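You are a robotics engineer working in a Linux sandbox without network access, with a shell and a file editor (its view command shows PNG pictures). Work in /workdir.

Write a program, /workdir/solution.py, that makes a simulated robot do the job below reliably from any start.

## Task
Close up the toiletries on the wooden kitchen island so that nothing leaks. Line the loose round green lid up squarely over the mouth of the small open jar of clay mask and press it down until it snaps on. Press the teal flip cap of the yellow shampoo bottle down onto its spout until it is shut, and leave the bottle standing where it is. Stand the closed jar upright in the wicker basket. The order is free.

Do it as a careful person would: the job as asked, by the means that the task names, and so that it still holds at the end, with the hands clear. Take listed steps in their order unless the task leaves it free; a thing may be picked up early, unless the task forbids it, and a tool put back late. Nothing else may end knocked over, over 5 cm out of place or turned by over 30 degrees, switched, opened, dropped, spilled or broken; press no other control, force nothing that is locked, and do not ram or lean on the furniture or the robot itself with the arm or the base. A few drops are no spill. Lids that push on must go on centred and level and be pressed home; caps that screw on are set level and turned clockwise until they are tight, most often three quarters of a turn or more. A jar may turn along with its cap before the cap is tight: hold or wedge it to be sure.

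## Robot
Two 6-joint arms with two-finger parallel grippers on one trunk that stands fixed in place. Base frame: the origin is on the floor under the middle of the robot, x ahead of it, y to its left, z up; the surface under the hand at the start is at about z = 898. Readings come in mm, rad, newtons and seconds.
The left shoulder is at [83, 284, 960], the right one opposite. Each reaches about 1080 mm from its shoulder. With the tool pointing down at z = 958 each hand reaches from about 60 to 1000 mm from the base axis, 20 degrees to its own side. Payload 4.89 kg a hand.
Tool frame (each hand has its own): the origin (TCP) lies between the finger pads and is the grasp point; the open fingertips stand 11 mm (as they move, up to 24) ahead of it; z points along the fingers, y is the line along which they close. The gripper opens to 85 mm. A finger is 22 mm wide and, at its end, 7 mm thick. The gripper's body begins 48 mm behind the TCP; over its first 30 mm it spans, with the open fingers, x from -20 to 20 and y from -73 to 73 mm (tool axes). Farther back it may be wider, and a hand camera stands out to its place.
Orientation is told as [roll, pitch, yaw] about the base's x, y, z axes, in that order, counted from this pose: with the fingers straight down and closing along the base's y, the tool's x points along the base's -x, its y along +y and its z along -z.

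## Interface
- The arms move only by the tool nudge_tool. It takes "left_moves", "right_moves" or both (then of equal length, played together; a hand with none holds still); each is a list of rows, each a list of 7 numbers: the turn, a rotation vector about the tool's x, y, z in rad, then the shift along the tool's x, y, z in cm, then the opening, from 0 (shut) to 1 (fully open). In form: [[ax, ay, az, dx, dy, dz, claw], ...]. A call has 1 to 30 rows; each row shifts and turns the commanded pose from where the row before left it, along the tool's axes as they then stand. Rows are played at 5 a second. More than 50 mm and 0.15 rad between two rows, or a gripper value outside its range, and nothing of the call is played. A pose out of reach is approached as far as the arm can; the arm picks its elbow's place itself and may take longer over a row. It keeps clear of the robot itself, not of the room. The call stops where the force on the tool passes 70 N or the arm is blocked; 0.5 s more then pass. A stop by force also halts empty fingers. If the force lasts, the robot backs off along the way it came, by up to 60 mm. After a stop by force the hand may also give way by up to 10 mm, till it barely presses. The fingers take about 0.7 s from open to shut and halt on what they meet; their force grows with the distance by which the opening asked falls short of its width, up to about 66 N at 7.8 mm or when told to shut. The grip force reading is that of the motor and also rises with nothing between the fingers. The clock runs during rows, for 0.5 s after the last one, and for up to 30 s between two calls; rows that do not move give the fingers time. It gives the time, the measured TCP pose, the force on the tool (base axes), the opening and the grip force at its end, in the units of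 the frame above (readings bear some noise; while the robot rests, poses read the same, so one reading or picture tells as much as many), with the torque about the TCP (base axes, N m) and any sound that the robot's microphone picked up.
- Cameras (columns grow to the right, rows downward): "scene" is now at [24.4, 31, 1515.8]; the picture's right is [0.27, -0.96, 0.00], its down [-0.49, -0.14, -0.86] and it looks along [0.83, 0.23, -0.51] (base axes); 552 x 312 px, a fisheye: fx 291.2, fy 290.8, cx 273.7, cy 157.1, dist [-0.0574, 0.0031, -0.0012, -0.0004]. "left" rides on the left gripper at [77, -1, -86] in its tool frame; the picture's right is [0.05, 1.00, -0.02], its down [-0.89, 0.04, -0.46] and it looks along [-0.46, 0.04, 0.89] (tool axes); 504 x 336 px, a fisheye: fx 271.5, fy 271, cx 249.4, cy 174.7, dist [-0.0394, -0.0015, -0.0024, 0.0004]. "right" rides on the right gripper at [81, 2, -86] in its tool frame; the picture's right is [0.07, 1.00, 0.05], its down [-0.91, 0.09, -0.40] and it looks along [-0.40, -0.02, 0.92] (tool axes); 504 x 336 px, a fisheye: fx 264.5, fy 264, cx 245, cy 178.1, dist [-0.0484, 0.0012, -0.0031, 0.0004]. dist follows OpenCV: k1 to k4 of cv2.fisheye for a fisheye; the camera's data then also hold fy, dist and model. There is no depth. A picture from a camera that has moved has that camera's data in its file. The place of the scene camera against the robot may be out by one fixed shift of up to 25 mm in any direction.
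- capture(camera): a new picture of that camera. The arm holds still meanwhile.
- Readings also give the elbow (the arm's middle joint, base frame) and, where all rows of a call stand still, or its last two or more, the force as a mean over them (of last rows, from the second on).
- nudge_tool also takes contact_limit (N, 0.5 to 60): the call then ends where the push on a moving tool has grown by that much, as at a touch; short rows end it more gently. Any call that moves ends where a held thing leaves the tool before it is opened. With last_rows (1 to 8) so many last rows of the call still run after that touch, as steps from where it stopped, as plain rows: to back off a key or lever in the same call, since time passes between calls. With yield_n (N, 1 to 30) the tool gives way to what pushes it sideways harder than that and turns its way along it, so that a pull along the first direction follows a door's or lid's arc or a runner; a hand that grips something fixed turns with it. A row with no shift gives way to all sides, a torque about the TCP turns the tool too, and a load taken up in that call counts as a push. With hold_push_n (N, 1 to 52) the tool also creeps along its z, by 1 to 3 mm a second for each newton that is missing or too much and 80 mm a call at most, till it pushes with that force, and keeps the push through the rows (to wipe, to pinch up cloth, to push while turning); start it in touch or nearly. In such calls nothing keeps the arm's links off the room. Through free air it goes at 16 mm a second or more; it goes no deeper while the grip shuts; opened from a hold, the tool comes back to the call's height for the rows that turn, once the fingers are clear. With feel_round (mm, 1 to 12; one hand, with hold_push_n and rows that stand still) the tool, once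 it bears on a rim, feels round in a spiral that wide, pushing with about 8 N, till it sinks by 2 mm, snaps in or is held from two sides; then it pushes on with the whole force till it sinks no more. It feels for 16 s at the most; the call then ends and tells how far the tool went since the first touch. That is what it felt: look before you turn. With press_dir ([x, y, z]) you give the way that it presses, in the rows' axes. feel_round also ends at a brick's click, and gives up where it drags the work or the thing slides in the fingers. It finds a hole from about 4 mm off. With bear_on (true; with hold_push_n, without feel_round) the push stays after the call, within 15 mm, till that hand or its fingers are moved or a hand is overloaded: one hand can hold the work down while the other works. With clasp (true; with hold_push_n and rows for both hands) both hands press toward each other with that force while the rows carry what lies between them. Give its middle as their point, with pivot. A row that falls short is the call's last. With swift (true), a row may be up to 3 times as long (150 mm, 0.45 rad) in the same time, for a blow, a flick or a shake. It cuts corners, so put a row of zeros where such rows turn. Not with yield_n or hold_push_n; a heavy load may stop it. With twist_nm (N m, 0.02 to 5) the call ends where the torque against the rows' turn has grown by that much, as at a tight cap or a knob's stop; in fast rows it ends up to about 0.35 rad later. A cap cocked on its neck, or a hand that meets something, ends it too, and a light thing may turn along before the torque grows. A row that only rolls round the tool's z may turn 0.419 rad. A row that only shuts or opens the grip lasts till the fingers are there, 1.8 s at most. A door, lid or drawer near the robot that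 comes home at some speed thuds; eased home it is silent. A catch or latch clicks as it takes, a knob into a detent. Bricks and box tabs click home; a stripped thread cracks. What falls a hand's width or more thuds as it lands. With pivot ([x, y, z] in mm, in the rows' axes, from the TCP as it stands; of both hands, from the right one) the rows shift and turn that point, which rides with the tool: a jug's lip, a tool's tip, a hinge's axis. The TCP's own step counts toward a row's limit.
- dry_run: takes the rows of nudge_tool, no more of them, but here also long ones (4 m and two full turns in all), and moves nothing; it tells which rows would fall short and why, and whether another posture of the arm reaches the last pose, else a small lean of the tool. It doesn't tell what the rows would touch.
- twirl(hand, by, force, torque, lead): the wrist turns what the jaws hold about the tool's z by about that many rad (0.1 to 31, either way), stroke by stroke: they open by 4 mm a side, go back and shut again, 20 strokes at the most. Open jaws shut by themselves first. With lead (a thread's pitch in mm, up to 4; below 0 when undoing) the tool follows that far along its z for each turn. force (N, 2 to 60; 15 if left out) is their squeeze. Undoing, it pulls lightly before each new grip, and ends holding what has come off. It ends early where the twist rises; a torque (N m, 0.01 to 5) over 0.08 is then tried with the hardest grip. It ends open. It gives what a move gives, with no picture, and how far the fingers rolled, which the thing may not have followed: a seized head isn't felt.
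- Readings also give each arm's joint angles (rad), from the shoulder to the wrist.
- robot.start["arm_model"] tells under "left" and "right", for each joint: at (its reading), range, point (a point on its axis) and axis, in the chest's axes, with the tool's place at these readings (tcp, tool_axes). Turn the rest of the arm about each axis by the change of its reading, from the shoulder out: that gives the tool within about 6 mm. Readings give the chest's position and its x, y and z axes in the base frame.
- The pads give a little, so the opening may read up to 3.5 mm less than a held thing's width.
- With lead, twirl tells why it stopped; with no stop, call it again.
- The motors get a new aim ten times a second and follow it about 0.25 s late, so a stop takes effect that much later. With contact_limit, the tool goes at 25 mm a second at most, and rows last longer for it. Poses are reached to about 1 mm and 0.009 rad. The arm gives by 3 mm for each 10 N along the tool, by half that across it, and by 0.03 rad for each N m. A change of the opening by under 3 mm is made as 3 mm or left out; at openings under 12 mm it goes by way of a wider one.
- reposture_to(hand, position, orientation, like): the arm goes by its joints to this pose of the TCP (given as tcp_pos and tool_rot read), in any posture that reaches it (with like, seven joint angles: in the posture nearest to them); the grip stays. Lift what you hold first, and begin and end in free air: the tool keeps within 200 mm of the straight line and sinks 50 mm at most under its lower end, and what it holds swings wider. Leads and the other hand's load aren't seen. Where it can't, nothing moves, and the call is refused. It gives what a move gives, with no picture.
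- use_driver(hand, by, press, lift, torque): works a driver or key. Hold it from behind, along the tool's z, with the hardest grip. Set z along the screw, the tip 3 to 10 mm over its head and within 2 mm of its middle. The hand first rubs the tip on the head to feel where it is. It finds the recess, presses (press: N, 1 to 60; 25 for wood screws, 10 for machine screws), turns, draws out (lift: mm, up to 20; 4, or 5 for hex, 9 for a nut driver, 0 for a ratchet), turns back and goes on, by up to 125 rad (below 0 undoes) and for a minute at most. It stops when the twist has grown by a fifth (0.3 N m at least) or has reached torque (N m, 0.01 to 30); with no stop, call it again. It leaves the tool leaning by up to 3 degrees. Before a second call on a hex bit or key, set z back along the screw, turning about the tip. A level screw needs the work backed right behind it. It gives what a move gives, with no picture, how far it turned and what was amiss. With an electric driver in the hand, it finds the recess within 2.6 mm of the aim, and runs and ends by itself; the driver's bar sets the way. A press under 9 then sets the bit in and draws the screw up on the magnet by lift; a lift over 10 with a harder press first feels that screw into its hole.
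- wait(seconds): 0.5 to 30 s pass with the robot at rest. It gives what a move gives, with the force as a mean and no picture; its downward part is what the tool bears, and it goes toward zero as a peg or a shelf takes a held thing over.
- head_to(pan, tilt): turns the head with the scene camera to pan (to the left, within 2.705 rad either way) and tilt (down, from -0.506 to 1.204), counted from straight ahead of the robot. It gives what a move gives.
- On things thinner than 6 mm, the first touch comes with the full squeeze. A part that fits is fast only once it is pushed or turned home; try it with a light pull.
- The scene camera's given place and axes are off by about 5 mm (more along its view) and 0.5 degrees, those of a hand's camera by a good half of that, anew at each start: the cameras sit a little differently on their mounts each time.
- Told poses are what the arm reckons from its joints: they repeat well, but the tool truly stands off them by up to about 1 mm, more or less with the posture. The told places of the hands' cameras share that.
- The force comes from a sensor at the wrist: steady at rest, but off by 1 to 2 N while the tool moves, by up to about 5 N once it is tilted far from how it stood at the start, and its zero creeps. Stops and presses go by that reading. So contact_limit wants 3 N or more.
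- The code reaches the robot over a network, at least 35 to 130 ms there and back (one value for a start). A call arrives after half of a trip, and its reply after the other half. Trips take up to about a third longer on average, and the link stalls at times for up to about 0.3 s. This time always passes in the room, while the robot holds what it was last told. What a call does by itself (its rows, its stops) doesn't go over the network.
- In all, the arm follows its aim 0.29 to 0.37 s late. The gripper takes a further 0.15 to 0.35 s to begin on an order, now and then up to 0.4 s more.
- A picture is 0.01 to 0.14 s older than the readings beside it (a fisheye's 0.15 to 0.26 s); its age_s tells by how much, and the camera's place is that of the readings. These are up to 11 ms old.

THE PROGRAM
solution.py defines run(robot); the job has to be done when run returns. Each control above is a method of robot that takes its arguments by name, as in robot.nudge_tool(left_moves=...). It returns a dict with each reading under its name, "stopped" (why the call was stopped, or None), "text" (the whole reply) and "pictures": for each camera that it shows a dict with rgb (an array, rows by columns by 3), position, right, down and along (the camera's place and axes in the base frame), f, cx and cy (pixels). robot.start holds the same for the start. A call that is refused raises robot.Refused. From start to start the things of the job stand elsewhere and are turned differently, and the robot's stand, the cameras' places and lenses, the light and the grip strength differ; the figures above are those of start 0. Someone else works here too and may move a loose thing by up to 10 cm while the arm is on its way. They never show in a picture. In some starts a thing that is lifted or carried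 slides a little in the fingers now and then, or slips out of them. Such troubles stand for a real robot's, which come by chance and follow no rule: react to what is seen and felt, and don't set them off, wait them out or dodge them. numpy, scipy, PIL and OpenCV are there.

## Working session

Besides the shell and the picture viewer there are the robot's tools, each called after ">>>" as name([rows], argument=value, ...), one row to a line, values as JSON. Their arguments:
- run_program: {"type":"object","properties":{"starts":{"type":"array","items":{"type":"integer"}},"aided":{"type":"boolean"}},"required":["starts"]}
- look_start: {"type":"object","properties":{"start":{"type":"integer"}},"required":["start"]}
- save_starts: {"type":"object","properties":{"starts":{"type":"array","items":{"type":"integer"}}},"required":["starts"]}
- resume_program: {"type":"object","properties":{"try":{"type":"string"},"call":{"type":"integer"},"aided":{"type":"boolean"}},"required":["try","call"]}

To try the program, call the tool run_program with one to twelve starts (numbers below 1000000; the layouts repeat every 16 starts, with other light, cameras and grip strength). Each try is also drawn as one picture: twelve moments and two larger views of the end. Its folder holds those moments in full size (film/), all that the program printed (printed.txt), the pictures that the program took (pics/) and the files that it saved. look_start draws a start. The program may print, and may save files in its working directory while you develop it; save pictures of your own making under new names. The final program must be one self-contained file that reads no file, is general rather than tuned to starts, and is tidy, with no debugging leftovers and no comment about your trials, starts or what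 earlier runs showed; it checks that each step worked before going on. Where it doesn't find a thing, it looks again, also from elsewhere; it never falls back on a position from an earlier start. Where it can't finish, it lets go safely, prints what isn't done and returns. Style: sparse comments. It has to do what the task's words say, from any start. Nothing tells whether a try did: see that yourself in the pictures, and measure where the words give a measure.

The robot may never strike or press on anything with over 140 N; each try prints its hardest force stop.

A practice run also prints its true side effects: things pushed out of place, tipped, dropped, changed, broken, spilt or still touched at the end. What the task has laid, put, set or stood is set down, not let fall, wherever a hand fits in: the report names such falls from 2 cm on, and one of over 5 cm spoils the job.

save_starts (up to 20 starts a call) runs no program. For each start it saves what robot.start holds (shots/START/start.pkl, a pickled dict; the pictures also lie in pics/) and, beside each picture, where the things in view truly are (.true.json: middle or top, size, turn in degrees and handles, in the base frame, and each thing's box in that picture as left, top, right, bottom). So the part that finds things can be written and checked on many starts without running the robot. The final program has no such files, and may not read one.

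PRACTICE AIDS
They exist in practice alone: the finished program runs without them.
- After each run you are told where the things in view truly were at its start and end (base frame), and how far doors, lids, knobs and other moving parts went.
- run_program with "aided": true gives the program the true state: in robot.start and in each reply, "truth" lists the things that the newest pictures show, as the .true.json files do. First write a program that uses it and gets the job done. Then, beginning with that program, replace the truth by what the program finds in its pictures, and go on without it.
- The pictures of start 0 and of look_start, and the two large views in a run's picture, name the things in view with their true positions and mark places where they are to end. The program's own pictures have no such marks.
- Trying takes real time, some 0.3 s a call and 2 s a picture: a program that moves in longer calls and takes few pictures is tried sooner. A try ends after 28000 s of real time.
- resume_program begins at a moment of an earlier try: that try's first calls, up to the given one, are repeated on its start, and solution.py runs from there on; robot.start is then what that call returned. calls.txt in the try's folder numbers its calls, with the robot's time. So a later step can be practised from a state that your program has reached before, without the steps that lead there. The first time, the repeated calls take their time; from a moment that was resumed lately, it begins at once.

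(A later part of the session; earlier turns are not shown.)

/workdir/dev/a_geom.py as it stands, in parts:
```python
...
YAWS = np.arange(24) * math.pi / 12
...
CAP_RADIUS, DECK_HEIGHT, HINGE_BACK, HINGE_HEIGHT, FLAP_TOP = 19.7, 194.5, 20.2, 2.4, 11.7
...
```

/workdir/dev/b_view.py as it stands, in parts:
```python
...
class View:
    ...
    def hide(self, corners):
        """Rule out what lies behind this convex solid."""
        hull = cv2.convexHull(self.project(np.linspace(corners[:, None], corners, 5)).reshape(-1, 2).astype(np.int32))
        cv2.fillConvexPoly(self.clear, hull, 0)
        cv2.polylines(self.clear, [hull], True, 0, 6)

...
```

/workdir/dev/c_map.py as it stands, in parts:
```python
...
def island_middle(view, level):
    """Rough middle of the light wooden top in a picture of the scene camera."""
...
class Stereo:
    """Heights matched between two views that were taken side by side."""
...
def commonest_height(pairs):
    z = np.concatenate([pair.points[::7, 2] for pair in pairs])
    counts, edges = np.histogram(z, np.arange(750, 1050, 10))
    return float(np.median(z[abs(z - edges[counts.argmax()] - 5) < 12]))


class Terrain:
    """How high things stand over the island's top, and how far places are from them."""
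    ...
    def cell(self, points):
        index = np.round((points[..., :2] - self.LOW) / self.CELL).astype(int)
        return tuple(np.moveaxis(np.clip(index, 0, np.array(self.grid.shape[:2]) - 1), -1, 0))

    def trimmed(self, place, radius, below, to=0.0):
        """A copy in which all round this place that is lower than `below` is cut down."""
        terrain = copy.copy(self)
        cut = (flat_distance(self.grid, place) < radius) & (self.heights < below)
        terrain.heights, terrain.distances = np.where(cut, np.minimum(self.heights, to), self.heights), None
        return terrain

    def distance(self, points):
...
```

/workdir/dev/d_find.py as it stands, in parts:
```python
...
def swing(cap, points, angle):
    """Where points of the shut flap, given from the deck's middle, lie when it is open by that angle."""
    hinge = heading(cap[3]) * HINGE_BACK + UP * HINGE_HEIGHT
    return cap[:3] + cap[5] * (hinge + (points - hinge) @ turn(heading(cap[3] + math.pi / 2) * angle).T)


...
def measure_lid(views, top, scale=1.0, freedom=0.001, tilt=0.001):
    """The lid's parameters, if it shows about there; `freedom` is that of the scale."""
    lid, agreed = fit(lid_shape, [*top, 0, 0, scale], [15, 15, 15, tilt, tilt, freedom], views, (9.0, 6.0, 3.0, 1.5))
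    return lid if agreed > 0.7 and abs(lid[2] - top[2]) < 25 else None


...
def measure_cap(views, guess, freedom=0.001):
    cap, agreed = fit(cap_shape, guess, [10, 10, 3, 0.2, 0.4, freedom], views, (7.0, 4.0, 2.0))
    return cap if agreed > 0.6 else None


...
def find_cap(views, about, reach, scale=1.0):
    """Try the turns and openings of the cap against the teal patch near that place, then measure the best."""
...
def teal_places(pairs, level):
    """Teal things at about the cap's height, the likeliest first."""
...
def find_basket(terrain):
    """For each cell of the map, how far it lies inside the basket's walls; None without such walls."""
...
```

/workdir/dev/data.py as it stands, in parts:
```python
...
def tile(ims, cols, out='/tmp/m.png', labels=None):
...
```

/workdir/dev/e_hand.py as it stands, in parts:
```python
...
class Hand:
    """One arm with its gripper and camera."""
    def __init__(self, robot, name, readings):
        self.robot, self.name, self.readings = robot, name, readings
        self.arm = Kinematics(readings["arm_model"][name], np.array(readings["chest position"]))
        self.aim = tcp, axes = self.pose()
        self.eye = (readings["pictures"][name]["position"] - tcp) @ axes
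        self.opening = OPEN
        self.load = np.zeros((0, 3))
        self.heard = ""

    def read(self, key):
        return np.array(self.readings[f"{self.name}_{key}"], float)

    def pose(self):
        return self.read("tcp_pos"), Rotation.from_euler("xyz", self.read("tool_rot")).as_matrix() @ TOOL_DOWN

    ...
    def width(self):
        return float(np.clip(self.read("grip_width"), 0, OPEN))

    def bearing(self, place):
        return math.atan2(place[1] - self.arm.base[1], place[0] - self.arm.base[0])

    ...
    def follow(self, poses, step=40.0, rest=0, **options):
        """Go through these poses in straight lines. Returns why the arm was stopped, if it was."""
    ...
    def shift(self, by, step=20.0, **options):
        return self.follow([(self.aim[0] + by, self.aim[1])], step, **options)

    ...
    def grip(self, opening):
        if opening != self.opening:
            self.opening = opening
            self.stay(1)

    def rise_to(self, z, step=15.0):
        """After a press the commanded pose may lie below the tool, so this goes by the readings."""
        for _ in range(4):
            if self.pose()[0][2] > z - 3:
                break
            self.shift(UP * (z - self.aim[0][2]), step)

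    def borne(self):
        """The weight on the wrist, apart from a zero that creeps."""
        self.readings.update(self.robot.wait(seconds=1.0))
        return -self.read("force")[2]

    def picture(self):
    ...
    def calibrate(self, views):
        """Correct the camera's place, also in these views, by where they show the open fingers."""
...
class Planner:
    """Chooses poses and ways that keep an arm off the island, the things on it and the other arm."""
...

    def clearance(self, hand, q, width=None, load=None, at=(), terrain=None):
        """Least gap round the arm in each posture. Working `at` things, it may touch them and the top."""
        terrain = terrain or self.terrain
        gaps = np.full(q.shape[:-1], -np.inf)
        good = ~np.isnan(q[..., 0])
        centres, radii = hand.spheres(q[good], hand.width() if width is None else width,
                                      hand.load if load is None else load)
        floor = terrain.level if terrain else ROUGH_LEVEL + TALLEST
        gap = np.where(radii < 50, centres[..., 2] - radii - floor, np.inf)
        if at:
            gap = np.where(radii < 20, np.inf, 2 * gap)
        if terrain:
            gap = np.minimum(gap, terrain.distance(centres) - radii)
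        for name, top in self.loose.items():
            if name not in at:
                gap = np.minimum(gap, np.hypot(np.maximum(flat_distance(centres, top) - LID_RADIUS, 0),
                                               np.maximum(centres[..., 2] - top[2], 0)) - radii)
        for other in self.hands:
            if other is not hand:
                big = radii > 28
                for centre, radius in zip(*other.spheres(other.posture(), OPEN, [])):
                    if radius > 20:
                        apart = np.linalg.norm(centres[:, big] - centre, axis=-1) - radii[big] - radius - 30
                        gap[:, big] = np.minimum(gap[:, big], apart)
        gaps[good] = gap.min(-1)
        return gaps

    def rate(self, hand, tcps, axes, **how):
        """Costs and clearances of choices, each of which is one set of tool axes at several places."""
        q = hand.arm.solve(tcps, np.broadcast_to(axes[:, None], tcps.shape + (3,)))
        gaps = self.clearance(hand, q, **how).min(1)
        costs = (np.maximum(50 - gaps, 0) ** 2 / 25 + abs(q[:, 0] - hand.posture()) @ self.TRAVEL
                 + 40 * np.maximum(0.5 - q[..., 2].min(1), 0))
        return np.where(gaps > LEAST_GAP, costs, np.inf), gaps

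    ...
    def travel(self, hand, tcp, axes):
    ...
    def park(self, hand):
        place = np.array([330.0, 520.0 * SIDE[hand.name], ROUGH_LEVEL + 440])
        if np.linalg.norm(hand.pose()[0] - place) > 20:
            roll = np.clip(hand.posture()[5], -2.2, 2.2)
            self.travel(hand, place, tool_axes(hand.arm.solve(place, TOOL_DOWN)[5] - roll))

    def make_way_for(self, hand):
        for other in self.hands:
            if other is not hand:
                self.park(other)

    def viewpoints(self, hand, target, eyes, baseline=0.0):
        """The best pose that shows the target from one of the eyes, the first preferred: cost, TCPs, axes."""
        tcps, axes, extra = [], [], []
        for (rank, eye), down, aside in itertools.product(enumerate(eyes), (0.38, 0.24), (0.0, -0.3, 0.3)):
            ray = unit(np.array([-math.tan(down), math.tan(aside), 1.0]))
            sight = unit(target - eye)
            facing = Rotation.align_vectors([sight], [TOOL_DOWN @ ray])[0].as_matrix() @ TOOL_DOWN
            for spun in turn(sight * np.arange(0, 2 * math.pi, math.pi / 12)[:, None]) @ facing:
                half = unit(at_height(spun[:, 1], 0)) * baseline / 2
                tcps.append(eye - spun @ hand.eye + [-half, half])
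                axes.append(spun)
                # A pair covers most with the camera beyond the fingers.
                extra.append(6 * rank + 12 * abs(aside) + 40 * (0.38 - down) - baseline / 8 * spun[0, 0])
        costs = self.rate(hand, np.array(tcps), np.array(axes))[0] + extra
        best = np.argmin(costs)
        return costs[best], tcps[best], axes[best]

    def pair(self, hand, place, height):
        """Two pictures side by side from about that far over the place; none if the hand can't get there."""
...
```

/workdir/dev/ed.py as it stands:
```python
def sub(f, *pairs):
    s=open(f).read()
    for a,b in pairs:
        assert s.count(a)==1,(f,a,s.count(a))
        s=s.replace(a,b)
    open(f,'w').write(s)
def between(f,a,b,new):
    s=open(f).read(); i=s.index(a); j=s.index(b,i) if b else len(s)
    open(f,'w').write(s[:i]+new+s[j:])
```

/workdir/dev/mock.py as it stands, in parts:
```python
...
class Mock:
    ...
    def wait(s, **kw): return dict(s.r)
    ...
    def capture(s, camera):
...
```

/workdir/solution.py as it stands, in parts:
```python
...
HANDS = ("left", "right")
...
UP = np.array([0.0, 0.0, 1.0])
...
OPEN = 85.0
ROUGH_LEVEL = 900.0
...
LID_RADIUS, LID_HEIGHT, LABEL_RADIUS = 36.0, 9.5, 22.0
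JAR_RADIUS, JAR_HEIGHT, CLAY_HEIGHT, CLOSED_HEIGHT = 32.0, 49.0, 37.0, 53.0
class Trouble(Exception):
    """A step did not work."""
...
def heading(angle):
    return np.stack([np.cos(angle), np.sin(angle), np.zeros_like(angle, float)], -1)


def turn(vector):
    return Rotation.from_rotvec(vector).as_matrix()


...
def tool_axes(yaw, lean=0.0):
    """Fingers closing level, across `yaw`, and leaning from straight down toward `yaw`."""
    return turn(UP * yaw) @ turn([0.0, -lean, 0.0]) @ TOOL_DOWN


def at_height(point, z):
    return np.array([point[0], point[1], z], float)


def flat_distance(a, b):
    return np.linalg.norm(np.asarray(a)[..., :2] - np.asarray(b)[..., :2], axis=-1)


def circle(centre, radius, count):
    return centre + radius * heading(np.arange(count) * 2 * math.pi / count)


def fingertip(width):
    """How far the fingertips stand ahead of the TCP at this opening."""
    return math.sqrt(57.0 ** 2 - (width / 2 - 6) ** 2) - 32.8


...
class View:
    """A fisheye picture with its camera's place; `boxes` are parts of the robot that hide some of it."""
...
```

```bash
cd /workdir && cat > dev/f_job.py <<'E'
# ---------------------------------------------------------------- the job

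class Hold:
    """How a hand holds the lid or the jar: the tool's lean, and the thing's top and its upward axis in the tool frame."""

    def __init__(self, hand, name, lean):
        self.hand, self.name, self.lean = hand, name, lean
        self.up = tool_axes(0.0, lean)[2]
        if name == "lid":
            self.height, self.top = LID_HEIGHT, self.up * (4.4 - 11 * abs(math.sin(lean))) + (0, 0, 12.5)
        else:
            self.height, self.top = CLOSED_HEIGHT, self.up * 5 + (0, 0, 2)

    def axes(self, yaw):
        """Tool axes that keep the thing level."""
        return tool_axes(yaw, self.lean) @ turn(np.cross(self.up, tool_axes(0.0, self.lean)[2]))

    def rims(self):
        rims = np.concatenate([circle(-UP * depth, LID_RADIUS, 12) for depth in (0, self.height)])
        return self.top + rims @ self.axes(0.0)


class Job:
    STATIONS = {"left": [(-260, 60), (-110, 250), (70, 290), (70, 60)],
                "right": [(-150, -70), (-120, -270), (90, -290), (150, -70)]}
    LEANS = {"lid": (0.0, -0.15, 0.15, -0.3, 0.3), "jar": (0.0, -0.2, 0.2, -0.4, 0.4, -0.6, -0.8)}
    FAR, NEAR = 110.0, 34.0

    def __init__(self, robot):
        readings = dict(robot.start)
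        self.robot = robot
        self.hands = [Hand(robot, name, readings) for name in HANDS]
        self.planner = Planner(self.hands)
        self.tops = self.planner.loose
        self.scales = {"lid": 1.0, "jar": 1.0}
        self.level = ROUGH_LEVEL
        self.island = self.basket = self.cap = self.hold = None
        self.teal = []
        self.surveys = 0
        self.closed = False

    # ------------------------------------------------------------ looking round

    def find_island(self):
        for pan, tilt in ((0.0, 0.65), (0.4, 0.8), (-0.4, 0.8)):
            self.robot.head_to(pan=pan, tilt=tilt)
            self.robot.wait(seconds=0.5)
            middle = island_middle(View(self.robot.capture(camera="scene")["pictures"]["scene"]), ROUGH_LEVEL)
            if middle is not None:
                return middle
        raise Trouble("the island is not in sight")

    def survey(self):
        """Map the island and find the things on it, each time from other places."""
        for hand in self.hands:
            self.planner.park(hand)
            hand.grip(OPEN)
        if self.island is None:
            self.island = self.find_island()
        middle = self.island + heading(2.4 * self.surveys) * (60 if self.surveys else 0)
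        height = 440 if self.surveys % 2 else 500
        self.surveys += 1
        pairs = []
        for hand in self.hands:
            self.planner.make_way_for(hand)
            views = [view for x, y in self.STATIONS[hand.name]
                     for view in self.planner.pair(hand, middle + (x, y, 0), height)]
            if views:
                hand.calibrate(views)
            pairs += [Stereo(*both, ROUGH_LEVEL) for both in zip(views[::2], views[1::2])]
        if not pairs:
            raise Trouble("the hands can't get over the island")
        self.take_stock(pairs)

    def take_stock(self, pairs):
        self.level = commonest_height(pairs)
        terrain = Terrain(pairs, self.level)
        self.basket = find_basket(terrain)
        self.teal, self.cap = teal_places(pairs, self.level), None

        def likeliest(find, height):
            finds = [find(pair.views, at_height(pair.eye, self.level + height), 330) for pair in pairs]
            for _, found in sorted(finds, key=lambda find: -find[0]):
                if found is not None and abs(terrain.height_at(found) - 0.8 * height) < 22:
                    return found[:3]
            return None

        tops = {"jar": likeliest(find_lid if self.closed else find_jar, JAR_HEIGHT)}
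        if not self.closed:
            tops["lid"] = likeliest(find_lid, LID_HEIGHT)
        self.tops.clear()
        self.tops.update({name: top for name, top in tops.items() if top is not None})
        for top in self.tops.values():
            terrain = terrain.trimmed(top, 62, 85)
        self.planner.terrain = terrain

    def top_of(self, name):
        if name not in self.tops:
            raise Trouble(f"the {name} is not in sight")
        return self.tops[name]

    def look(self, hand):
        """A picture; of what the hand holds, the place in the fingers is measured anew and then ruled out."""
        view, hold = hand.picture(), self.hold
        if hold:
            tcp, axes = view.tool
            if hold.name == "lid" or self.closed:
                lid = measure_lid([view], tcp + axes @ hold.top, self.scales["lid"], tilt=0.2)
                if lid is None:
                    raise Trouble(f"the {hold.name} is not in the fingers as it should be")
                hold.top, hold.up = (lid[:3] - tcp) @ axes, turn([lid[4], -lid[3], 0])[:, 2] @ axes
                hand.load = hold.rims()
            view.hide(tcp + hand.load @ axes.T)
        return view

    def sight(self, views, name, reach=0, freedom=0.001):
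        """Find the lid or the jar in these views, within reach of its known place. Returns how far off it was."""
        shows = "lid" if self.closed else name
        measure, find = (measure_lid, find_lid) if shows == "lid" else (measure_jar, find_jar)
        top = self.tops[name]
        found = measure(views, top, self.scales[shows], freedom)
        if found is None and reach:
            found = find(views, top, reach)[1]
        if found is None or self.planner.terrain.height_at(found) > 40:
            return None
        self.tops[name] = found[:3]
        if len(views) > 1:
            self.scales[shows] = found[-1]
        return flat_distance(found, top)

    def seek(self, hand, name):
        """Look for a thing that has been moved, from over its last place and from round about."""
        for place in (self.tops[name], *circle(self.tops[name], 90, 3)):
            back = heading(hand.bearing(place))
            eyes = [place + UP * height - back * by for by in (0, 60, 130) for height in (320, 390, 460)]
            cost, tcps, axes = self.planner.viewpoints(hand, place, eyes)
            if np.isfinite(cost):
                self.planner.travel(hand, tcps[0], axes)
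                if self.sight([self.look(hand)], name, 200) is not None:
                    return
        raise Trouble(f"the {name} is no longer where it was")

    # ------------------------------------------------------------ choosing holds and places

    def best_pose(self, hold, tops, loaded, rise=FAR, extra=0.0, at=()):
        """The best way to have the held thing's top at one of these places, coming from above: cost, top, yaw."""
        tops, axes = np.reshape(tops, (-1, 3)), hold.axes(YAWS)
        if not len(tops):
            return np.inf, None, None
        tcps = (tops[:, None] - axes @ hold.top).reshape(-1, 1, 3) + np.outer((0, 0.3, 0.65, 1), UP * rise)
        costs = self.planner.rate(hold.hand, tcps, np.tile(axes, (len(tops), 1, 1)), width=OPEN, alone=True,
                                  load=hold.rims() if loaded else [], at=(hold.name, *at))
        costs = costs.reshape(len(tops), -1) + np.reshape(extra, (-1, 1))
        place, yaw = np.unravel_index(np.argmin(costs), costs.shape)
        return costs[place, yaw], tops[place], YAWS[yaw]

    def best_hold(self, name, tops, **how):
        """The best hold for taking the thing to one of these places, or None if no hand can."""
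        holds, costs = [], []
        for hand, lean in itertools.product(self.hands, self.LEANS[name]):
            holds.append(Hold(hand, name, lean))
            costs.append(self.best_pose(holds[-1], self.top_of(name), False)[0] + abs(lean) * (150 if name == "lid" else 40))
            if np.isfinite(costs[-1]):
                costs[-1] += self.best_pose(holds[-1], tops, True, **how)[0]
        return holds[np.argmin(costs)] if np.isfinite(min(costs)) else None

    def free_places(self, height):
        """Roomy places on the island that both hands reach."""
        terrain = self.planner.terrain
        free = (terrain.inland > 90) & (terrain.distance(terrain.grid + UP * 20) > 80)
        for hand in self.hands:
            free &= flat_distance(terrain.grid, hand.arm.base) < 800
        for top in self.tops.values():
            free &= flat_distance(terrain.grid, top) > 110
        if self.basket is not None:
            free &= self.basket < 0
        return np.array([at_height(place, self.level + height) for place in terrain.grid[::4, ::4][free[::4, ::4]]])

    # ------------------------------------------------------------ taking and setting down

    def close_in(self, hold, name, stations):
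        """Come up to the lid or the jar, looking from far and from near and following it if it is moved."""
        hand = hold.hand
        self.planner.make_way_for(hand)
        for _ in range(6):
            cost, _, yaw = self.best_pose(hold, self.tops[name], hold is self.hold, at=(name,))
            if np.isinf(cost):
                raise Trouble(f"the hand has no room at the {name}")
            self.planner.travel(hand, *stations(yaw)[0])
            first = self.look(hand)
            off = self.sight([first], name, 150)
            if off is None:
                self.seek(hand, name)
            elif off < 12:
                far, near = stations(yaw)
                if hand.follow([near], 5, contact_limit=8):
                    raise Trouble(f"the hand met something on its way to the {name}")
                second = self.look(hand)
                off = self.sight([second], name)
                if off is not None and off < 4 and self.sight([first, second], name, freedom=0.01) is not None:
                    return yaw
                hand.follow([far], 20)
        raise Trouble(f"the {name} does not stay in sight")

    def take(self, hold):
        hand, name = hold.hand, hold.name

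        def stations(yaw):
            axes = hold.axes(yaw)
            return [(self.tops[name] - axes @ hold.top + UP * rise, axes) for rise in (self.FAR, self.NEAR + 8)]

        axes = hold.axes(self.close_in(hold, name, stations))
        tcp = self.tops[name] - axes @ hold.top
        on_top = name == "lid" and self.tops[name][2] < self.level + 30
        if on_top:
            # The open fingers feel for the surface, then rise by what they grow in shutting.
            growth = (fingertip(2 * LID_RADIUS) - fingertip(OPEN) + 2) * UP
            touched = hand.follow([(tcp + UP * 20, axes), (tcp - growth - UP * 8, axes)], 2, contact_limit=4)
            if not touched or hand.pose()[0][2] > (tcp - growth)[2] + 5:
                raise Trouble("the fingers did not come down beside the lid")
            hand.shift(growth)
        elif hand.follow([(tcp + UP * 30, axes), (tcp, axes)], 3, contact_limit=4):
            raise Trouble(f"the fingers did not come down beside the {name}")
        hand.grip(0.0 if name == "lid" or self.closed else 2 * JAR_RADIUS * self.scales["jar"] - 5)
        if not 1.85 * JAR_RADIUS < hand.width() < 2.2 * LID_RADIUS:
            raise Trouble(f"the fingers missed the {name}")
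        hold.top = (self.tops[name] - hand.pose()[0]) @ axes * (1, 0, 1)
        self.hold, hand.load = hold, hold.rims()
        del self.tops[name]
        if hand.shift(UP * self.FAR, 12):
            raise Trouble(f"the {name} did not come up")
        self.look(hand)

    def let_go(self):
        hold, self.hold = self.hold, None
        tcp, axes = hold.hand.pose()
        hold.hand.grip(OPEN)
        hold.hand.load = []
        self.tops["jar" if self.closed else hold.name] = tcp + axes @ hold.top

    def set_down(self, tops, rise=FAR, extra=0.0):
        hold, hand = self.hold, self.hold.hand
        cost, top, yaw = self.best_pose(hold, tops, True, rise, extra)
        if np.isinf(cost):
            raise Trouble(f"there is no room to set the {hold.name} down")

        def over(height):
            return top - hold.axes(yaw) @ hold.top + UP * height, hold.axes(yaw)

        self.planner.travel(hand, *over(rise))
        self.look(hand)
        if hand.follow([over(rise), over(20)], 5, contact_limit=6):
            raise Trouble(f"the {hold.name} met something on its way down")
        self.look(hand)
        if not hand.follow([over(15), over(-14)], 2, contact_limit=4):
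            raise Trouble(f"the {hold.name} found nothing to stand on")
        self.let_go()
        hand.rise_to(over(rise)[0][2])
        if self.sight([self.look(hand)], hold.name, 60) is None:
            raise Trouble(f"the {hold.name} does not stand where it was set")

    def bring_out_jar(self):
        places = self.free_places(CLOSED_HEIGHT)
        hold = self.best_hold("jar", places)
        if hold is None:
            raise Trouble("no hand can get at the jar")
        self.take(hold)
        self.set_down(places)

    # ------------------------------------------------------------ the lid

    def close_jar(self):
        if not self.best_hold("lid", self.top_of("jar"), at=("jar",)):
            self.bring_out_jar()
        hold = self.best_hold("lid", self.top_of("jar"), at=("jar",))
        if hold is None:
            raise Trouble("no hand can take the lid to the jar")
        hand = hold.hand
        self.take(hold)

        def over(yaw, gap, aside=0.0):
            axes = hold.axes(yaw)
            return self.tops["jar"] + UP * (LID_HEIGHT + gap) + heading(yaw) * aside - axes @ hold.top, axes

        def stations(yaw):
            # Held aside as far as there is room, the lid hides less of the jar.
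            for aside in (48, 36, 24, 12, 0):
                poses = [over(yaw, self.FAR, 1.3 * aside), over(yaw, 20, aside)]
                tcps = np.linspace(poses[0][0], poses[1][0], 4)
                if self.planner.rate(hand, tcps[None], poses[0][1][None], at=("jar",))[0] < 70:
                    break
            return poses

        yaw = self.close_in(hold, "jar", stations)
        if not hand.follow([over(yaw, 14), over(yaw, -12)], 2, contact_limit=4):
            raise Trouble("the lid did not meet the jar")
        self.closed = hand.press_home("snap")
        if not self.closed:
            raise Trouble("the lid did not snap on")
        self.let_go()
        hand.rise_to(over(yaw, self.FAR)[0][2])
        self.check_jar(hand)

    def check_jar(self, hand):
        lid = measure_lid([hand.picture()], self.tops["jar"], self.scales["lid"], tilt=0.2)
        if lid is None or math.hypot(*lid[3:5]) > 0.1:
            raise Trouble("the lid does not sit level on the jar")

    # ------------------------------------------------------------ the basket

    def stow_jar(self):
        if self.basket is None:
            raise Trouble("the basket is not in sight")
        inset = self.basket[::3, ::3]
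        places = self.planner.terrain.grid[::3, ::3][inset > 72] + UP * (CLOSED_HEIGHT + 3)
        how = {"rise": 175.0, "extra": np.maximum(110 - inset[inset > 72], 0) / 4}
        if not self.best_hold("jar", places, **how):
            self.bring_out_jar()
        hold = self.best_hold("jar", places, **how)
        if hold is None:
            raise Trouble("no hand can take the jar to the basket")
        self.take(hold)
        self.set_down(places, **how)

    # ------------------------------------------------------------ the flip cap

    def view_cap(self):
        """Measure the cap from above and then along its hinge."""
        for place in self.teal:
            hand = min(self.hands, key=lambda hand: flat_distance(hand.arm.base, place))
            self.planner.make_way_for(hand)
            back, views, cap = -heading(hand.bearing(place)), [], None
            eyes = [place + UP * up + back * by for by in (30, 80, 140) for up in (220, 280)]
            while len(views) < 2:
                cost, tcps, axes = self.planner.viewpoints(hand, place, eyes)
                if np.isinf(cost):
                    break
                self.planner.travel(hand, tcps[0], axes)
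                views.append(hand.picture())
                cap = find_cap(views, place, 20)[1]
                if cap is None:
                    break
                side = heading(cap[3] + math.pi / 2)
                side *= np.sign(side @ back)
                eyes = [place + UP * up + side * by for by in (150, -150) for up in (110, 160, 220)]
            if cap is not None:
                return measure_cap(views, cap, freedom=0.02)
        return None

    def cap_stroke(self, cap, axes):
        """TCP places for drawing the flap up and over with the inner face of one open finger."""
        back, free_end = heading(cap[3]), UP * FLAP_TOP - heading(cap[3]) * CAP_RADIUS
        below = 10 * abs(axes[2, 2]) + 11 * abs(axes[2, 0])
        path = [swing(cap, free_end, angle) - 2 * back if angle > math.pi / 2
                else swing(cap, free_end + back * below, angle) + UP * below
                for angle in np.linspace(cap[4], 0.25, 24)]
        path = np.array([path[0] + 10 * back + UP * rise for rise in (90, 45, 0)] + path + [path[-1] + UP * 70])
        path[:, 2] = np.maximum(path[:, 2], cap[2] + below + 4)
        return path - back * OPEN / 2 - axes[:, 2] * (fingertip(OPEN) - 10)

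    def cap_press(self, cap, axes):
        """TCP places for coming down on the flap with the tips of the shut fingers."""
        lowest = axes @ (-11 * np.clip(5 * axes[2, 0], -1, 1), 0, fingertip(0))
        return cap[:3] - heading(cap[3]) * 5 - lowest + np.outer((70, 25, 0), UP) + UP * FLAP_TOP

    def best_axes(self, cap, path, width, hands, yaws):
        terrain = self.planner.terrain.trimmed(cap[:3] + heading(cap[3]) * 14, 66, DECK_HEIGHT + 65, DECK_HEIGHT - 40)
        leans = np.linspace(-1.2, 1.2, 13)
        axes = np.concatenate([tool_axes(yaws, lean) for lean in leans])
        tcps = np.array([path(cap, one) for one in axes])
        costs = np.array([self.planner.rate(hand, tcps, axes, width=width, terrain=terrain, alone=True)
                          for hand in hands]) + 25 * abs(leans).repeat(len(yaws))
        if np.isinf(costs.min()):
            raise Trouble("no hand can get at the flip cap")
        hand, best = np.unravel_index(np.argmin(costs), costs.shape)
        return hands[hand], axes[best]

    def recheck_cap(self, hand, cap):
        views = [hand.picture()]
        seen = measure_cap(views, cap)
        if seen is None:
            seen = find_cap(views, cap[:3], 20, cap[5])[1]
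        if seen is None or np.linalg.norm(seen[:3] - cap[:3]) > 8:
            raise Trouble("the shampoo bottle is no longer where it was")
        return seen

    def shut_cap(self):
        cap = self.view_cap()
        if cap is None:
            raise Trouble("the flip cap is not in sight")
        hands = self.hands
        if cap[4] > 0.55:
            hand, axes = self.best_axes(cap, self.cap_stroke, OPEN, hands, cap[3] + np.array([-0.5, 0.5]) * math.pi)
            hands, path = [hand], [(tcp, axes) for tcp in self.cap_stroke(cap, axes)]
            self.planner.make_way_for(hand)
            self.planner.travel(hand, *path[0])
            for part in (path[1:2], path[2:3], path[3:]):
                self.recheck_cap(hand, cap)
                if hand.follow(part, 4.5, contact_limit=6):
                    raise Trouble("the flap did not give way")
            cap[4] = 0.25
            if self.recheck_cap(hand, cap)[4] > 0.6:
                raise Trouble("the flap did not come over")
        hand, axes = self.best_axes(cap, self.cap_press, 0.0, hands, cap[3] + YAWS)
        far, near, down = [(tcp, axes) for tcp in self.cap_press(cap, axes)]
        self.planner.make_way_for(hand)
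        self.planner.travel(hand, *far)
        self.recheck_cap(hand, cap)
        hand.grip(0.0)
        hand.follow([near], 5, contact_limit=6)
        hand.follow([down], 2, contact_limit=6)
        clicked = "click" in hand.heard or hand.press_home("click")
        hand.rise_to(far[0][2])
        hand.grip(OPEN)
        cap[4] = 0.0
        if self.recheck_cap(hand, cap)[4] > (0.2 if clicked else 0.08):
            raise Trouble("the flip cap did not stay shut")

    # ------------------------------------------------------------ getting out of trouble

    def back_off(self):
        pass


def run(robot):
    job = Job(robot)
    job.survey()
    job.shut_cap()
    job.close_jar()
    job.stow_jar()
    for hand in job.hands:
        job.planner.park(hand)
E
python3 - <<'E'
exec(open('/workdir/dev/ed.py').read())
sub('dev/e_hand.py',
("at=(), terrain=None):","at=(), terrain=None, alone=False):"),
("""            if other is not hand:
                big""","""            if other is not hand and not alone:
                big"""),
("""Costs and clearances of choices""","Costs of choices"),
("costs, np.inf), gaps","costs, np.inf)"),
("self.rate(hand, np.array(tcps), np.array(axes))[0] + extra","self.rate(hand, np.array(tcps), np.array(axes)) + extra"),
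("        self.load = np.zeros((0, 3))","        self.load = []"),
("    def borne(self):","""    def press_home(self, sound):
        \"\"\"Press down, harder each time, till this sound is heard.\"\"\"
        for force in (10, 20, 33, 46, 58):
            resisted = self.shift(-UP * (5 + 0.4 * force), 1.0, contact_limit=force)
            if sound in self.heard or not resisted:
                break
        return sound in self.heard

    def borne(self):"""))
sub('dev/c_map.py',("    def trimmed(","""    def height_at(self, place):
        return np.median(np.nan_to_num(self.heights[self.cell(circle(place[:3], 16, 12))]))

    def trimmed("""))
E
cat > dev/dbg.py <<'E'


import pickle as _pk, time as _time, traceback as _tb
np.set_printoptions(precision=1, suppress=True, linewidth=200)
_L = open('trace.txt', 'w')
def _p(*a): print(*a, file=_L, flush=True)
_N = {'lid': 'lid', 'jar': 'clay mask jar', 'bot': 'junior shampoo bottle', 'flap': 'junior shampoo bottle flip lid'}
class Rec:
    def __init__(s, robot):
        s._r = robot; s.start = robot.start; s.Refused = robot.Refused; s.log = []; s.last = dict(robot.start); s.truth = {}; s._note(robot.start); s.n = 0
    def _note(s, r):
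        for x in r.get('truth') or []: s.truth[x['name']] = x
    def __getattr__(s, name):
        def call(**kw):
            r = getattr(s._r, name)(**kw); s._note(r); s.n += 1
            if 'left_tcp_pos' in r: s.last = r
            if name == 'capture':
                s.log.append((kw['camera'], r, s.last)); T = {x['name']: x for x in r.get('truth') or []}
                _p(s.n, 'pic', len(s.log) - 2, *[f"{k}{T[n]['centre']} t{T[n].get('tilt', T[n].get('now'))}" for k, n in _N.items() if n in T])
            if name == 'nudge_tool':
                h = 'left' if 'left_moves' in kw else 'right'
                _p(s.n, f"t{r['clock']:.0f}", h[0], len(kw[h + '_moves']), {k: v for k, v in kw.items() if 'moves' not in k} or '', np.array(r[h + '_tcp_pos']), 'F', np.array(r[h + '_force']), 'w', r[h + '_grip_width'], [l[:170] for l in r['text'].splitlines() if l.split(':')[0] not in r or l.startswith('stopped')] or '')
            return r
        return call
def _wrap(cls, name, show=lambda s, r: r):
    f = getattr(cls, name)
    def g(s, *a, **k):
        t = _time.process_time()
        try: r = f(s, *a, **k)
        except Trouble as e: _p('  !!', name, e); raise
        _p('  >>', name, show(s, r), f'cpu {_time.process_time() - t:.1f}'); return r
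    setattr(cls, name, g)
_cap = lambda s, r: None if r is None else (r[:3], np.degrees(r[3:5]), round(r[5], 3))
_wrap(Job, 'take_stock', lambda s, r: (round(s.level, 1), s.tops, s.teal))
_wrap(Job, 'sight', lambda s, r: (r if r is None else round(float(r), 1), s.tops, {k: round(float(v), 3) for k, v in s.scales.items()}))
_wrap(Job, 'look', lambda s, r: s.hold and (s.hold.top, np.degrees(s.hold.up), r.tool[0] + r.tool[1] @ s.hold.top))
_wrap(Job, 'best_hold', lambda s, r: r and (r.hand.name, r.name, r.lean))
_wrap(Job, 'view_cap', _cap); _wrap(Job, 'recheck_cap', _cap)
_wrap(Job, 'best_axes', lambda s, r: (r[0].name, r[1][:, 2] * 10, r[1][:, 0] * 10))
for _n in ('survey', 'shut_cap', 'close_jar', 'stow_jar', 'take', 'set_down', 'back_off', 'seek'): _wrap(Job, _n)
_run = run
def run(robot):
    robot = Rec(robot)
    try: _run(robot)
    finally: _pk.dump((robot.log, robot.truth, robot.start), open('log.pkl', 'wb'))
E
cat > dev/build.sh <<'E'
cd /workdir; if [ "$1" = final ]; then cat dev/[a-z]_*.py > solution.py; else cat dev/[a-z]_*.py dev/dbg.py "$@" > solution.py; fi; python3 -m py_compile solution.py && wc -l solution.py
E
sh dev/build.sh; python3 -m pyflakes solution.py 2>&1 | head
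```

```text
1315 solution.py
python3.13: No module named pyflakes
```

>>> run_program(starts=[6,11], aided=true)

```text
start 6: the program ran to its end; ended at 272 s after 142 calls; force stops 0; side effects: none; picture: runs/010_start6/film.png
truly, at the start (base frame, mm): clay mask jar middle [585.0, 203.0, 916.0], turned 109.0 degrees; junior shampoo bottle flip lid middle [726.0, 396.0, 1095.0], turned to 148.3 degrees (shut 0.0, open 150.0); lid middle [580.0, 83.0, 897.0], turned -33.0 degrees
truly, at the end (base frame, mm): clay mask jar middle [944.0, -56.0, 922.0], turned 154.0 degrees; junior shampoo bottle flip lid middle [701.0, 363.0, 1092.0], turned to -0.0 degrees (shut 0.0, open 150.0)
truly, parts that move: junior shampoo bottle flip lid turns from 0 (shut) to 150 (open) degrees: 148.3 at the start, -0 to 148.3 on the way, -0 at the end; left island basket slides from 0 (shut) to 240 (open) mm: 0 at the start, 0 to 0 on the way, 0 at the end; right island basket slides from 0 (shut) to 240 (open) mm: 0 at the start, 0 to 0 on the way, 0 at the end

start 11: the program ran to its end; ended at 242 s after 139 calls; force stops 0; side effects: none; picture: runs/010_start11/film.png
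truly, at the start (base frame, mm): clay mask jar middle [535.0, 273.0, 917.0], turned 82.0 degrees; junior shampoo bottle flip lid middle [680.0, 413.0, 1101.0], turned to 131.4 degrees (shut 0.0, open 150.0); cart basket top [767.0, -72.0, 898.0], turned 76.0 degrees; lid middle [544.0, 86.0, 897.0], turned -33.0 degrees; junior shampoo bottle middle [656.0, 384.0, 990.0], turned -38.0 degrees
truly, at the end (base frame, mm): clay mask jar middle [705.0, -31.0, 923.0], turned -69.0 degrees; junior shampoo bottle flip lid middle [656.0, 384.0, 1092.0], turned to -0.0 degrees (shut 0.0, open 150.0); cart basket top [767.0, -72.0, 898.0], turned 76.0 degrees
truly, parts that move: junior shampoo bottle flip lid turns from 0 (shut) to 150 (open) degrees: 131.4 at the start, -0 to 131.4 on the way, -0 at the end; left island basket slides from 0 (shut) to 240 (open) mm: 0 at the start, 0 to 0 on the way, 0 at the end; right island basket slides from 0 (shut) to 240 (open) mm: 0 at the start, 0 to 0 on the way, 0 at the end
```

```bash
cd /workdir && sed -n '/take_stock/,$p' runs/010_start6/trace.txt | cut -c1-230
```

```text
  >> take_stock (887.9, {'jar': array([585.5, 203.9, 939.7]), 'lid': array([580.3,  82.6, 896.8])}, [array([ 710.5,  376.1, 1082.4])]) cpu 3.4
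  >> survey None cpu 8.6
56 t84 r 24  [ 330.1 -519.7 1340.9] F [ 0.3 -0.3 -0.4] w 85.1 
57 t89 l 13  [ 670.4  343.4 1191.6] F [-0.7  1.  -1.2] w 85.1 
59 pic 16 lid[580.0, 83.0, 897.0] t0 jar[585.0, 203.0, 916.0] t0 bot[701.0, 364.0, 989.0] t0 flap[726.0, 396.0, 1095.0] t148.3
60 t94 l 10  [ 655.3  381.9 1152.1] F [-0.2  1.1  0.1] w 85.1 
62 pic 17 lid[580.0, 83.0, 897.0] t0 jar[585.0, 203.0, 916.0] t0 bot[701.0, 364.0, 989.0] t0 flap[726.0, 396.0, 1095.0] t148.3
  >> view_cap (array([ 700.3,  364.5, 1085.2]), array([ 51.8, 147.5]), np.float64(0.981)) cpu 1.4
  >> best_axes ('left', array([  0.,   0., -10.]), array([-7.9,  6.2,  0. ])) cpu 0.1
63 t99 l 11  [ 714.2  382.8 1191.5] F [-0.4 -0.4  0.1] w 85.1 
65 pic 18 lid[580.0, 83.0, 897.0] t0 jar[585.0, 203.0, 916.0] t0 bot[701.0, 364.0, 989.0] t0 flap[726.0, 396.0, 1095.0] t148.3
  >> recheck_cap (array([ 700.1,  363.2, 1084.8]), array([ 51. , 149.5]), np.float64(0.981)) cpu 0.0
66 t104 l 10 {'contact_limit': 6} [ 714.5  382.4 1147. ] F [-0.4 -0.1  0. ] w 85.1 
68 pic 19 lid[580.0, 83.0, 897.0] t0 jar[585.0, 203.0, 916.0] t0 bot[701.0, 364.0, 989.0] t0 flap[726.0, 396.0, 1095.0] t148.3
  >> recheck_cap (array([ 700.2,  363.8, 1086.3]), array([ 50.8, 148.6]), np.float64(0.981)) cpu 0.0
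69 t108 l 11 {'contact_limit': 6} [ 714.8  382.6 1101.7] F [-0.3 -0.2  0.1] w 85.1 
71 pic 20 lid[580.0, 83.0, 897.0] t0 jar[585.0, 203.0, 916.0] t0 bot[701.0, 364.0, 989.0] t0 flap[726.0, 396.0, 1095.0] t148.3
  >> recheck_cap (array([ 700.6,  364.3, 1085.6]), array([ 50.5, 148.6]), np.float64(0.981)) cpu 0.0
72 t116 l 30 {'contact_limit': 6} [ 670.2  325.7 1132. ] F [-0.2  0.  -0.4] w 85.1 
73 t119 l 12 {'contact_limit': 6} [ 670.2  325.5 1184.5] F [-0.5 -0.2 -0.4] w 85.1 
75 pic 21 lid[580.0, 83.0, 897.0] t0 jar[585.0, 203.0, 916.0] t0 bot[701.0, 364.0, 989.0] t0 flap[703.0, 365.0, 1098.0] t16.6
  >> recheck_cap (array([ 700.3,  363.1, 1083.1]), array([52.3, 11. ]), np.float64(0.981)) cpu 0.0
  >> best_axes ('left', array([  0.,   0., -10.]), array([-7.9,  6.2,  0. ])) cpu 0.1
76 t122 l 4  [ 697.9  360.1 1190.8] F [ 0.  -0.8 -0.3] w 85.1 
78 pic 22 lid[580.0, 83.0, 897.0] t0 jar[585.0, 203.0, 916.0] t0 bot[701.0, 364.0, 989.0] t0 flap[703.0, 365.0, 1098.0] t16.6
  >> recheck_cap (array([ 700.1,  362.8, 1083.7]), array([52.4, 14.4]), np.float64(0.981)) cpu 0.0
79 t125 l 1  [ 697.8  360.  1190.9] F [-0.2 -0.3 -0.1] w 0.0 
80 t128 l 10 {'contact_limit': 6} [ 696.7  360.8 1145.8] F [-0.5 -0.6  0. ] w 0.0 
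81 t131 l 13 {'contact_limit': 6} [ 696.9  360.5 1121.8] F [-0.4 -0.6  1.9] w 0.0 
82 t134 l 9 {'contact_limit': 10} [ 696.9  360.5 1120.1] F [-0.4 -0.6  1.7] w 0.0 ["stopped in row 8 (left hand): the force on the tool changed by as much as was asked; the commanded pose now lies on the row's line, as far along a
83 t135 l 5  [ 696.7  360.4 1190.1] F [ 0.  -0.1 -0.2] w 0.0 
84 t137 l 1  [ 697.   360.4 1190.3] F [-0.2  0.2 -0.1] w 85.1 
86 pic 23 lid[580.0, 83.0, 897.0] t0 jar[585.0, 203.0, 916.0] t0 bot[701.0, 364.0, 989.0] t0 flap[701.0, 363.0, 1092.0] t-0.0
  >> recheck_cap (array([ 700. ,  362.9, 1084.8]), array([51.1, -3.2]), np.float64(0.981)) cpu 0.0
  >> shut_cap None cpu 2.4
  >> best_hold ('left', 'lid', 0.0) cpu 0.0
  >> best_hold ('left', 'lid', 0.0) cpu 0.0
87 t143 l 15  [ 580.5   83.4 1013.5] F [-0.2 -0.3 -0.1] w 85.1 
89 pic 24 lid[580.0, 83.0, 897.0] t0 jar[585.0, 203.0, 916.0] t0 bot[701.0, 364.0, 989.0] t0 flap[701.0, 363.0, 1092.0] t-0.0
  >> look None cpu 0.0
  >> sight (0.9, {'jar': array([585.5, 203.9, 939.7]), 'lid': array([580. ,  81.8, 898.3])}, {'lid': 1.0, 'jar': 1.0}) cpu 0.0
90 t147 l 14 {'contact_limit': 8} [580.5  82.6 949.1] F [0.  0.  0.2] w 85.1 
92 pic 25 lid[580.0, 83.0, 897.0] t0 jar[585.0, 203.0, 916.0] t0 bot[701.0, 364.0, 989.0] t0 flap[701.0, 363.0, 1092.0] t-0.0
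  >> look None cpu 0.0
  >> sight (0.8, {'jar': array([585.5, 203.9, 939.7]), 'lid': array([579.3,  82.1, 898.9])}, {'lid': 1.0, 'jar': 1.0}) cpu 0.0
  >> sight (0.3, {'jar': array([585.5, 203.9, 939.7]), 'lid': array([579.5,  81.8, 899.1])}, {'lid': 0.997, 'jar': 1.0}) cpu 0.0
93 t155 l 29 {'contact_limit': 4} [579.8  81.2 902.2] F [ 0.  -0.2  1. ] w 85.1 ["stopped in row 27 (left hand): the force on the tool changed by as much as was asked; the commanded pose now lies on the row's line, as far along as
94 t156 l 1  [579.7  81.3 909.2] F [ 0.1 -0.3 -0.1] w 85.1 
95 t158 l 1  [579.7  81.3 909.7] F [0.2 0.  0.5] w 72.0 
96 t161 l 10  [ 579.5   81.3 1019.3] F [ 0.4 -0.2 -0.3] w 72.0 
98 pic 26 lid[580.0, 82.0, 1006.0] t0 jar[585.0, 203.0, 916.0] t0 bot[701.0, 364.0, 989.0] t0 flap[701.0, 363.0, 1092.0] t-0.0
  >> look (array([-0.1, -0.2, 10.6]), array([  0.1,   0.4, -57.3]), array([ 579.8,   81.3, 1008.6])) cpu 0.0
  >> take None cpu 0.5
99 t165 l 9  [ 600.9  264.3 1069.1] F [ 0.1 -0.2 -0.3] w 71.5 
101 pic 27 lid[602.0, 265.0, 1056.0] t0 jar[585.0, 203.0, 916.0] t0 bot[701.0, 364.0, 989.0] t0 flap[701.0, 363.0, 1092.0] t-0.0
  >> look (array([-0.4,  0.1, 10.4]), array([  0.4,   0.2, -57.3]), array([ 601. ,  264.5, 1058.6])) cpu 0.1
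  >> sight (1.5, {'jar': array([585. , 202.6, 942.3])}, {'lid': 0.997, 'jar': 1.0}) cpu 0.0
102 t171 l 18 {'contact_limit': 8} [597.7 247.9 980.8] F [-0.1  0.   0.3] w 71.5 
104 pic 28 lid[598.0, 249.0, 968.0] t1 jar[585.0, 203.0, 916.0] t0 bot[701.0, 364.0, 989.0] t0 flap[701.0, 363.0, 1092.0] t-0.0
  >> look (array([-0.2,  0. , 10.3]), array([  0.2,   0.3, -57.3]), array([597.6, 248.1, 970.5])) cpu 0.0
  >> sight (0.3, {'jar': array([584.8, 202.7, 940.8])}, {'lid': 0.997, 'jar': 1.0}) cpu 0.0
  >> sight (0.1, {'jar': array([584.9, 202.8, 940.4])}, {'lid': 0.997, 'jar': 1.005}) cpu 0.0
105 t179 l 30 {'contact_limit': 4} [585.  201.6 962.1] F [-0.3  0.3  0. ] w 71.5 
106 t180 l 7 {'contact_limit': 4} [585.3 201.8 959.2] F [ 0.  -0.8  0.8] w 71.5 ["stopped in row 4 (left hand): the force on the tool changed by as much as was asked; the commanded pose now lies on the row's line, as far along as 
107 t182 l 9 {'contact_limit': 10} [585.4 201.7 959.1] F [-0.4 -0.2  1.6] w 71.5 ["stopped in row 7 (left hand): the force on the tool changed by as much as was asked; the commanded pose now lies on the row's line, as far along as
108 t185 l 13 {'contact_limit': 20} [585.5 201.5 958.9] F [-0.9 -0.3  1.7] w 71.5 ["stopped in row 11 (left hand): the force on the tool changed by as much as was asked; the commanded pose now lies on the row's line, as far along 
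109 t189 l 19 {'contact_limit': 33} [585.4 201.3 958.6] F [-0.4 -0.4  1.6] w 71.5 ["stopped in row 17 (left hand): the force on the tool changed by as much as was asked; the commanded pose now lies on the row's line, as far along 
110 t194 l 24 {'contact_limit': 46} [585.6 200.9 958.5] F [ 0.3 -0.7  3.8] w 71.5 ["stopped in row 21 (left hand): the force on the tool changed by as much as was asked; the commanded pose now lies on the row's line, as far along 
111 t201 l 29 {'contact_limit': 58} [586.  201.9 953. ] F [ 0.7 -1.5  2.6] w 71.5 ["stopped in row 29 (left hand): the force on the tool changed by as much as was asked; the commanded pose now lies on the row's line, as far along 
112 t202 l 1  [585.  202.1 952.1] F [ 0.  -0.5 -0.2] w 85.1 
113 t205 l 8  [ 584.8  201.9 1072.4] F [ 0.  -0.4 -0.4] w 85.1 
115 pic 29 lid[586.0, 203.0, 940.0] t0 jar[586.0, 203.0, 916.0] t0 bot[701.0, 364.0, 989.0] t0 flap[701.0, 363.0, 1092.0] t-0.0
  >> close_jar None cpu 1.1
  >> best_hold ('right', 'jar', -0.6) cpu 0.1
  >> best_hold ('right', 'jar', -0.6) cpu 0.1
116 t210 l 16  [ 328.6  518.5 1340.1] F [-0.2 -0.5 -0.4] w 85.1 
117 t218 r 30  [ 626.4  134.4 1076.8] F [ 0.  -1.3  1.2] w 85.1 
118 t219 r 2  [ 584.6  201.3 1048.9] F [ 0.5 -1.2  0.9] w 85.1 
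120 pic 30 lid[586.0, 203.0, 940.0] t0 jar[586.0, 203.0, 916.0] t0 bot[701.0, 364.0, 989.0] t0 flap[701.0, 363.0, 1092.0] t-0.0
  >> look None cpu 0.0
  >> sight (0.7, {'jar': array([585.9, 202.7, 943.2])}, {'lid': 0.997, 'jar': 1.005}) cpu 0.0
121 t224 r 14 {'contact_limit': 8} [585.  203.2 980.3] F [ 0.5 -1.   0.8] w 85.1 
123 pic 31 lid[586.0, 203.0, 940.0] t0 jar[586.0, 203.0, 916.0] t0 bot[701.0, 364.0, 989.0] t0 flap[701.0, 363.0, 1092.0] t-0.0
  >> look None cpu 0.0
  >> sight (0.1, {'jar': array([585.8, 202.7, 943.6])}, {'lid': 0.997, 'jar': 1.005}) cpu 0.0
  >> sight (0.1, {'jar': array([585.8, 202.7, 944. ])}, {'lid': 0.994, 'jar': 1.005}) cpu 0.0
124 t228 r 14 {'contact_limit': 4} [584.7 202.4 941.4] F [ 0.5 -1.4  1.2] w 85.1 
125 t231 r 1  [584.5 202.4 941.7] F [ 0.8 -1.4  4. ] w 71.5 
126 t233 r 10  [ 584.5  202.4 1050.8] F [ 0.8 -0.6 -2.5] w 71.5 
128 pic 32 lid[587.0, 202.0, 1049.0] t0 jar[587.0, 202.0, 1026.0] t0 bot[701.0, 364.0, 989.0] t0 flap[701.0, 363.0, 1092.0] t-0.0
  >> look (array([ 2.2, -0. , -1.1]), array([ 32.4,  -0.3, -47.3]), array([ 586.2,  202.4, 1053.2])) cpu 0.0
  >> take None cpu 0.7
129 t242 r 30  [ 809.4   53.7 1176.1] F [-0.1 -0.4 -2.3] w 71.5 
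130 t246 r 20  [ 944.7  -56.1 1115.5] F [-0.4 -0.9 -2.6] w 71.5 
132 pic 33 lid[946.0, -56.0, 1114.0] t0 jar[945.0, -55.0, 1090.0] t0 flap[701.0, 363.0, 1092.0] t-0.0
  >> look (array([ 2.3, -0.1, -1.1]), array([ 32.3,  -0.6, -47.3]), array([ 945.6,  -55.1, 1117.6])) cpu 0.0
133 t254 r 30 {'contact_limit': 6} [942.7 -55.8 975.6] F [ 0.  -1.4 -2.3] w 71.5 
134 t256 r 3 {'contact_limit': 6} [942.5 -55.3 960.4] F [-0.1 -0.9 -2.3] w 71.5 
136 pic 34 lid[944.0, -55.0, 959.0] t0 jar[944.0, -55.0, 935.0] t0 flap[701.0, 363.0, 1092.0] t-0.0
  >> look (array([ 2.3, -0. , -1. ]), array([ 32.4,   0. , -47.3]), array([943.4, -54.3, 962.7])) cpu 0.0
137 t260 r 18 {'contact_limit': 4} [942.7 -57.1 947.5] F [-0.2 -1.  -1.2] w 71.5 ["stopped in row 11 (right hand): the force on the tool changed by as much as was asked; the commanded pose now lies on the row's line, as far along 
138 t261 r 1  [942.8 -57.  947.5] F [-0.3 -0.6  0.6] w 84.8 
139 t264 r 12  [ 942.8  -57.6 1116.1] F [-0.3 -0.9  0.3] w 84.8 
141 pic 35 lid[944.0, -56.0, 946.0] t0 jar[944.0, -56.0, 922.0] t0 flap[701.0, 363.0, 1092.0] t-0.0
  >> look None cpu 0.0
  >> sight (0.6, {'jar': array([943.9, -55.7, 950.6])}, {'lid': 0.994, 'jar': 1.005}) cpu 0.0
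  >> set_down None cpu 0.4
  >> stow_jar None cpu 1.2
142 t272 r 27  [ 330.  -519.5 1341.2] F [-0.6 -0.7 -0.1] w 84.8 
```

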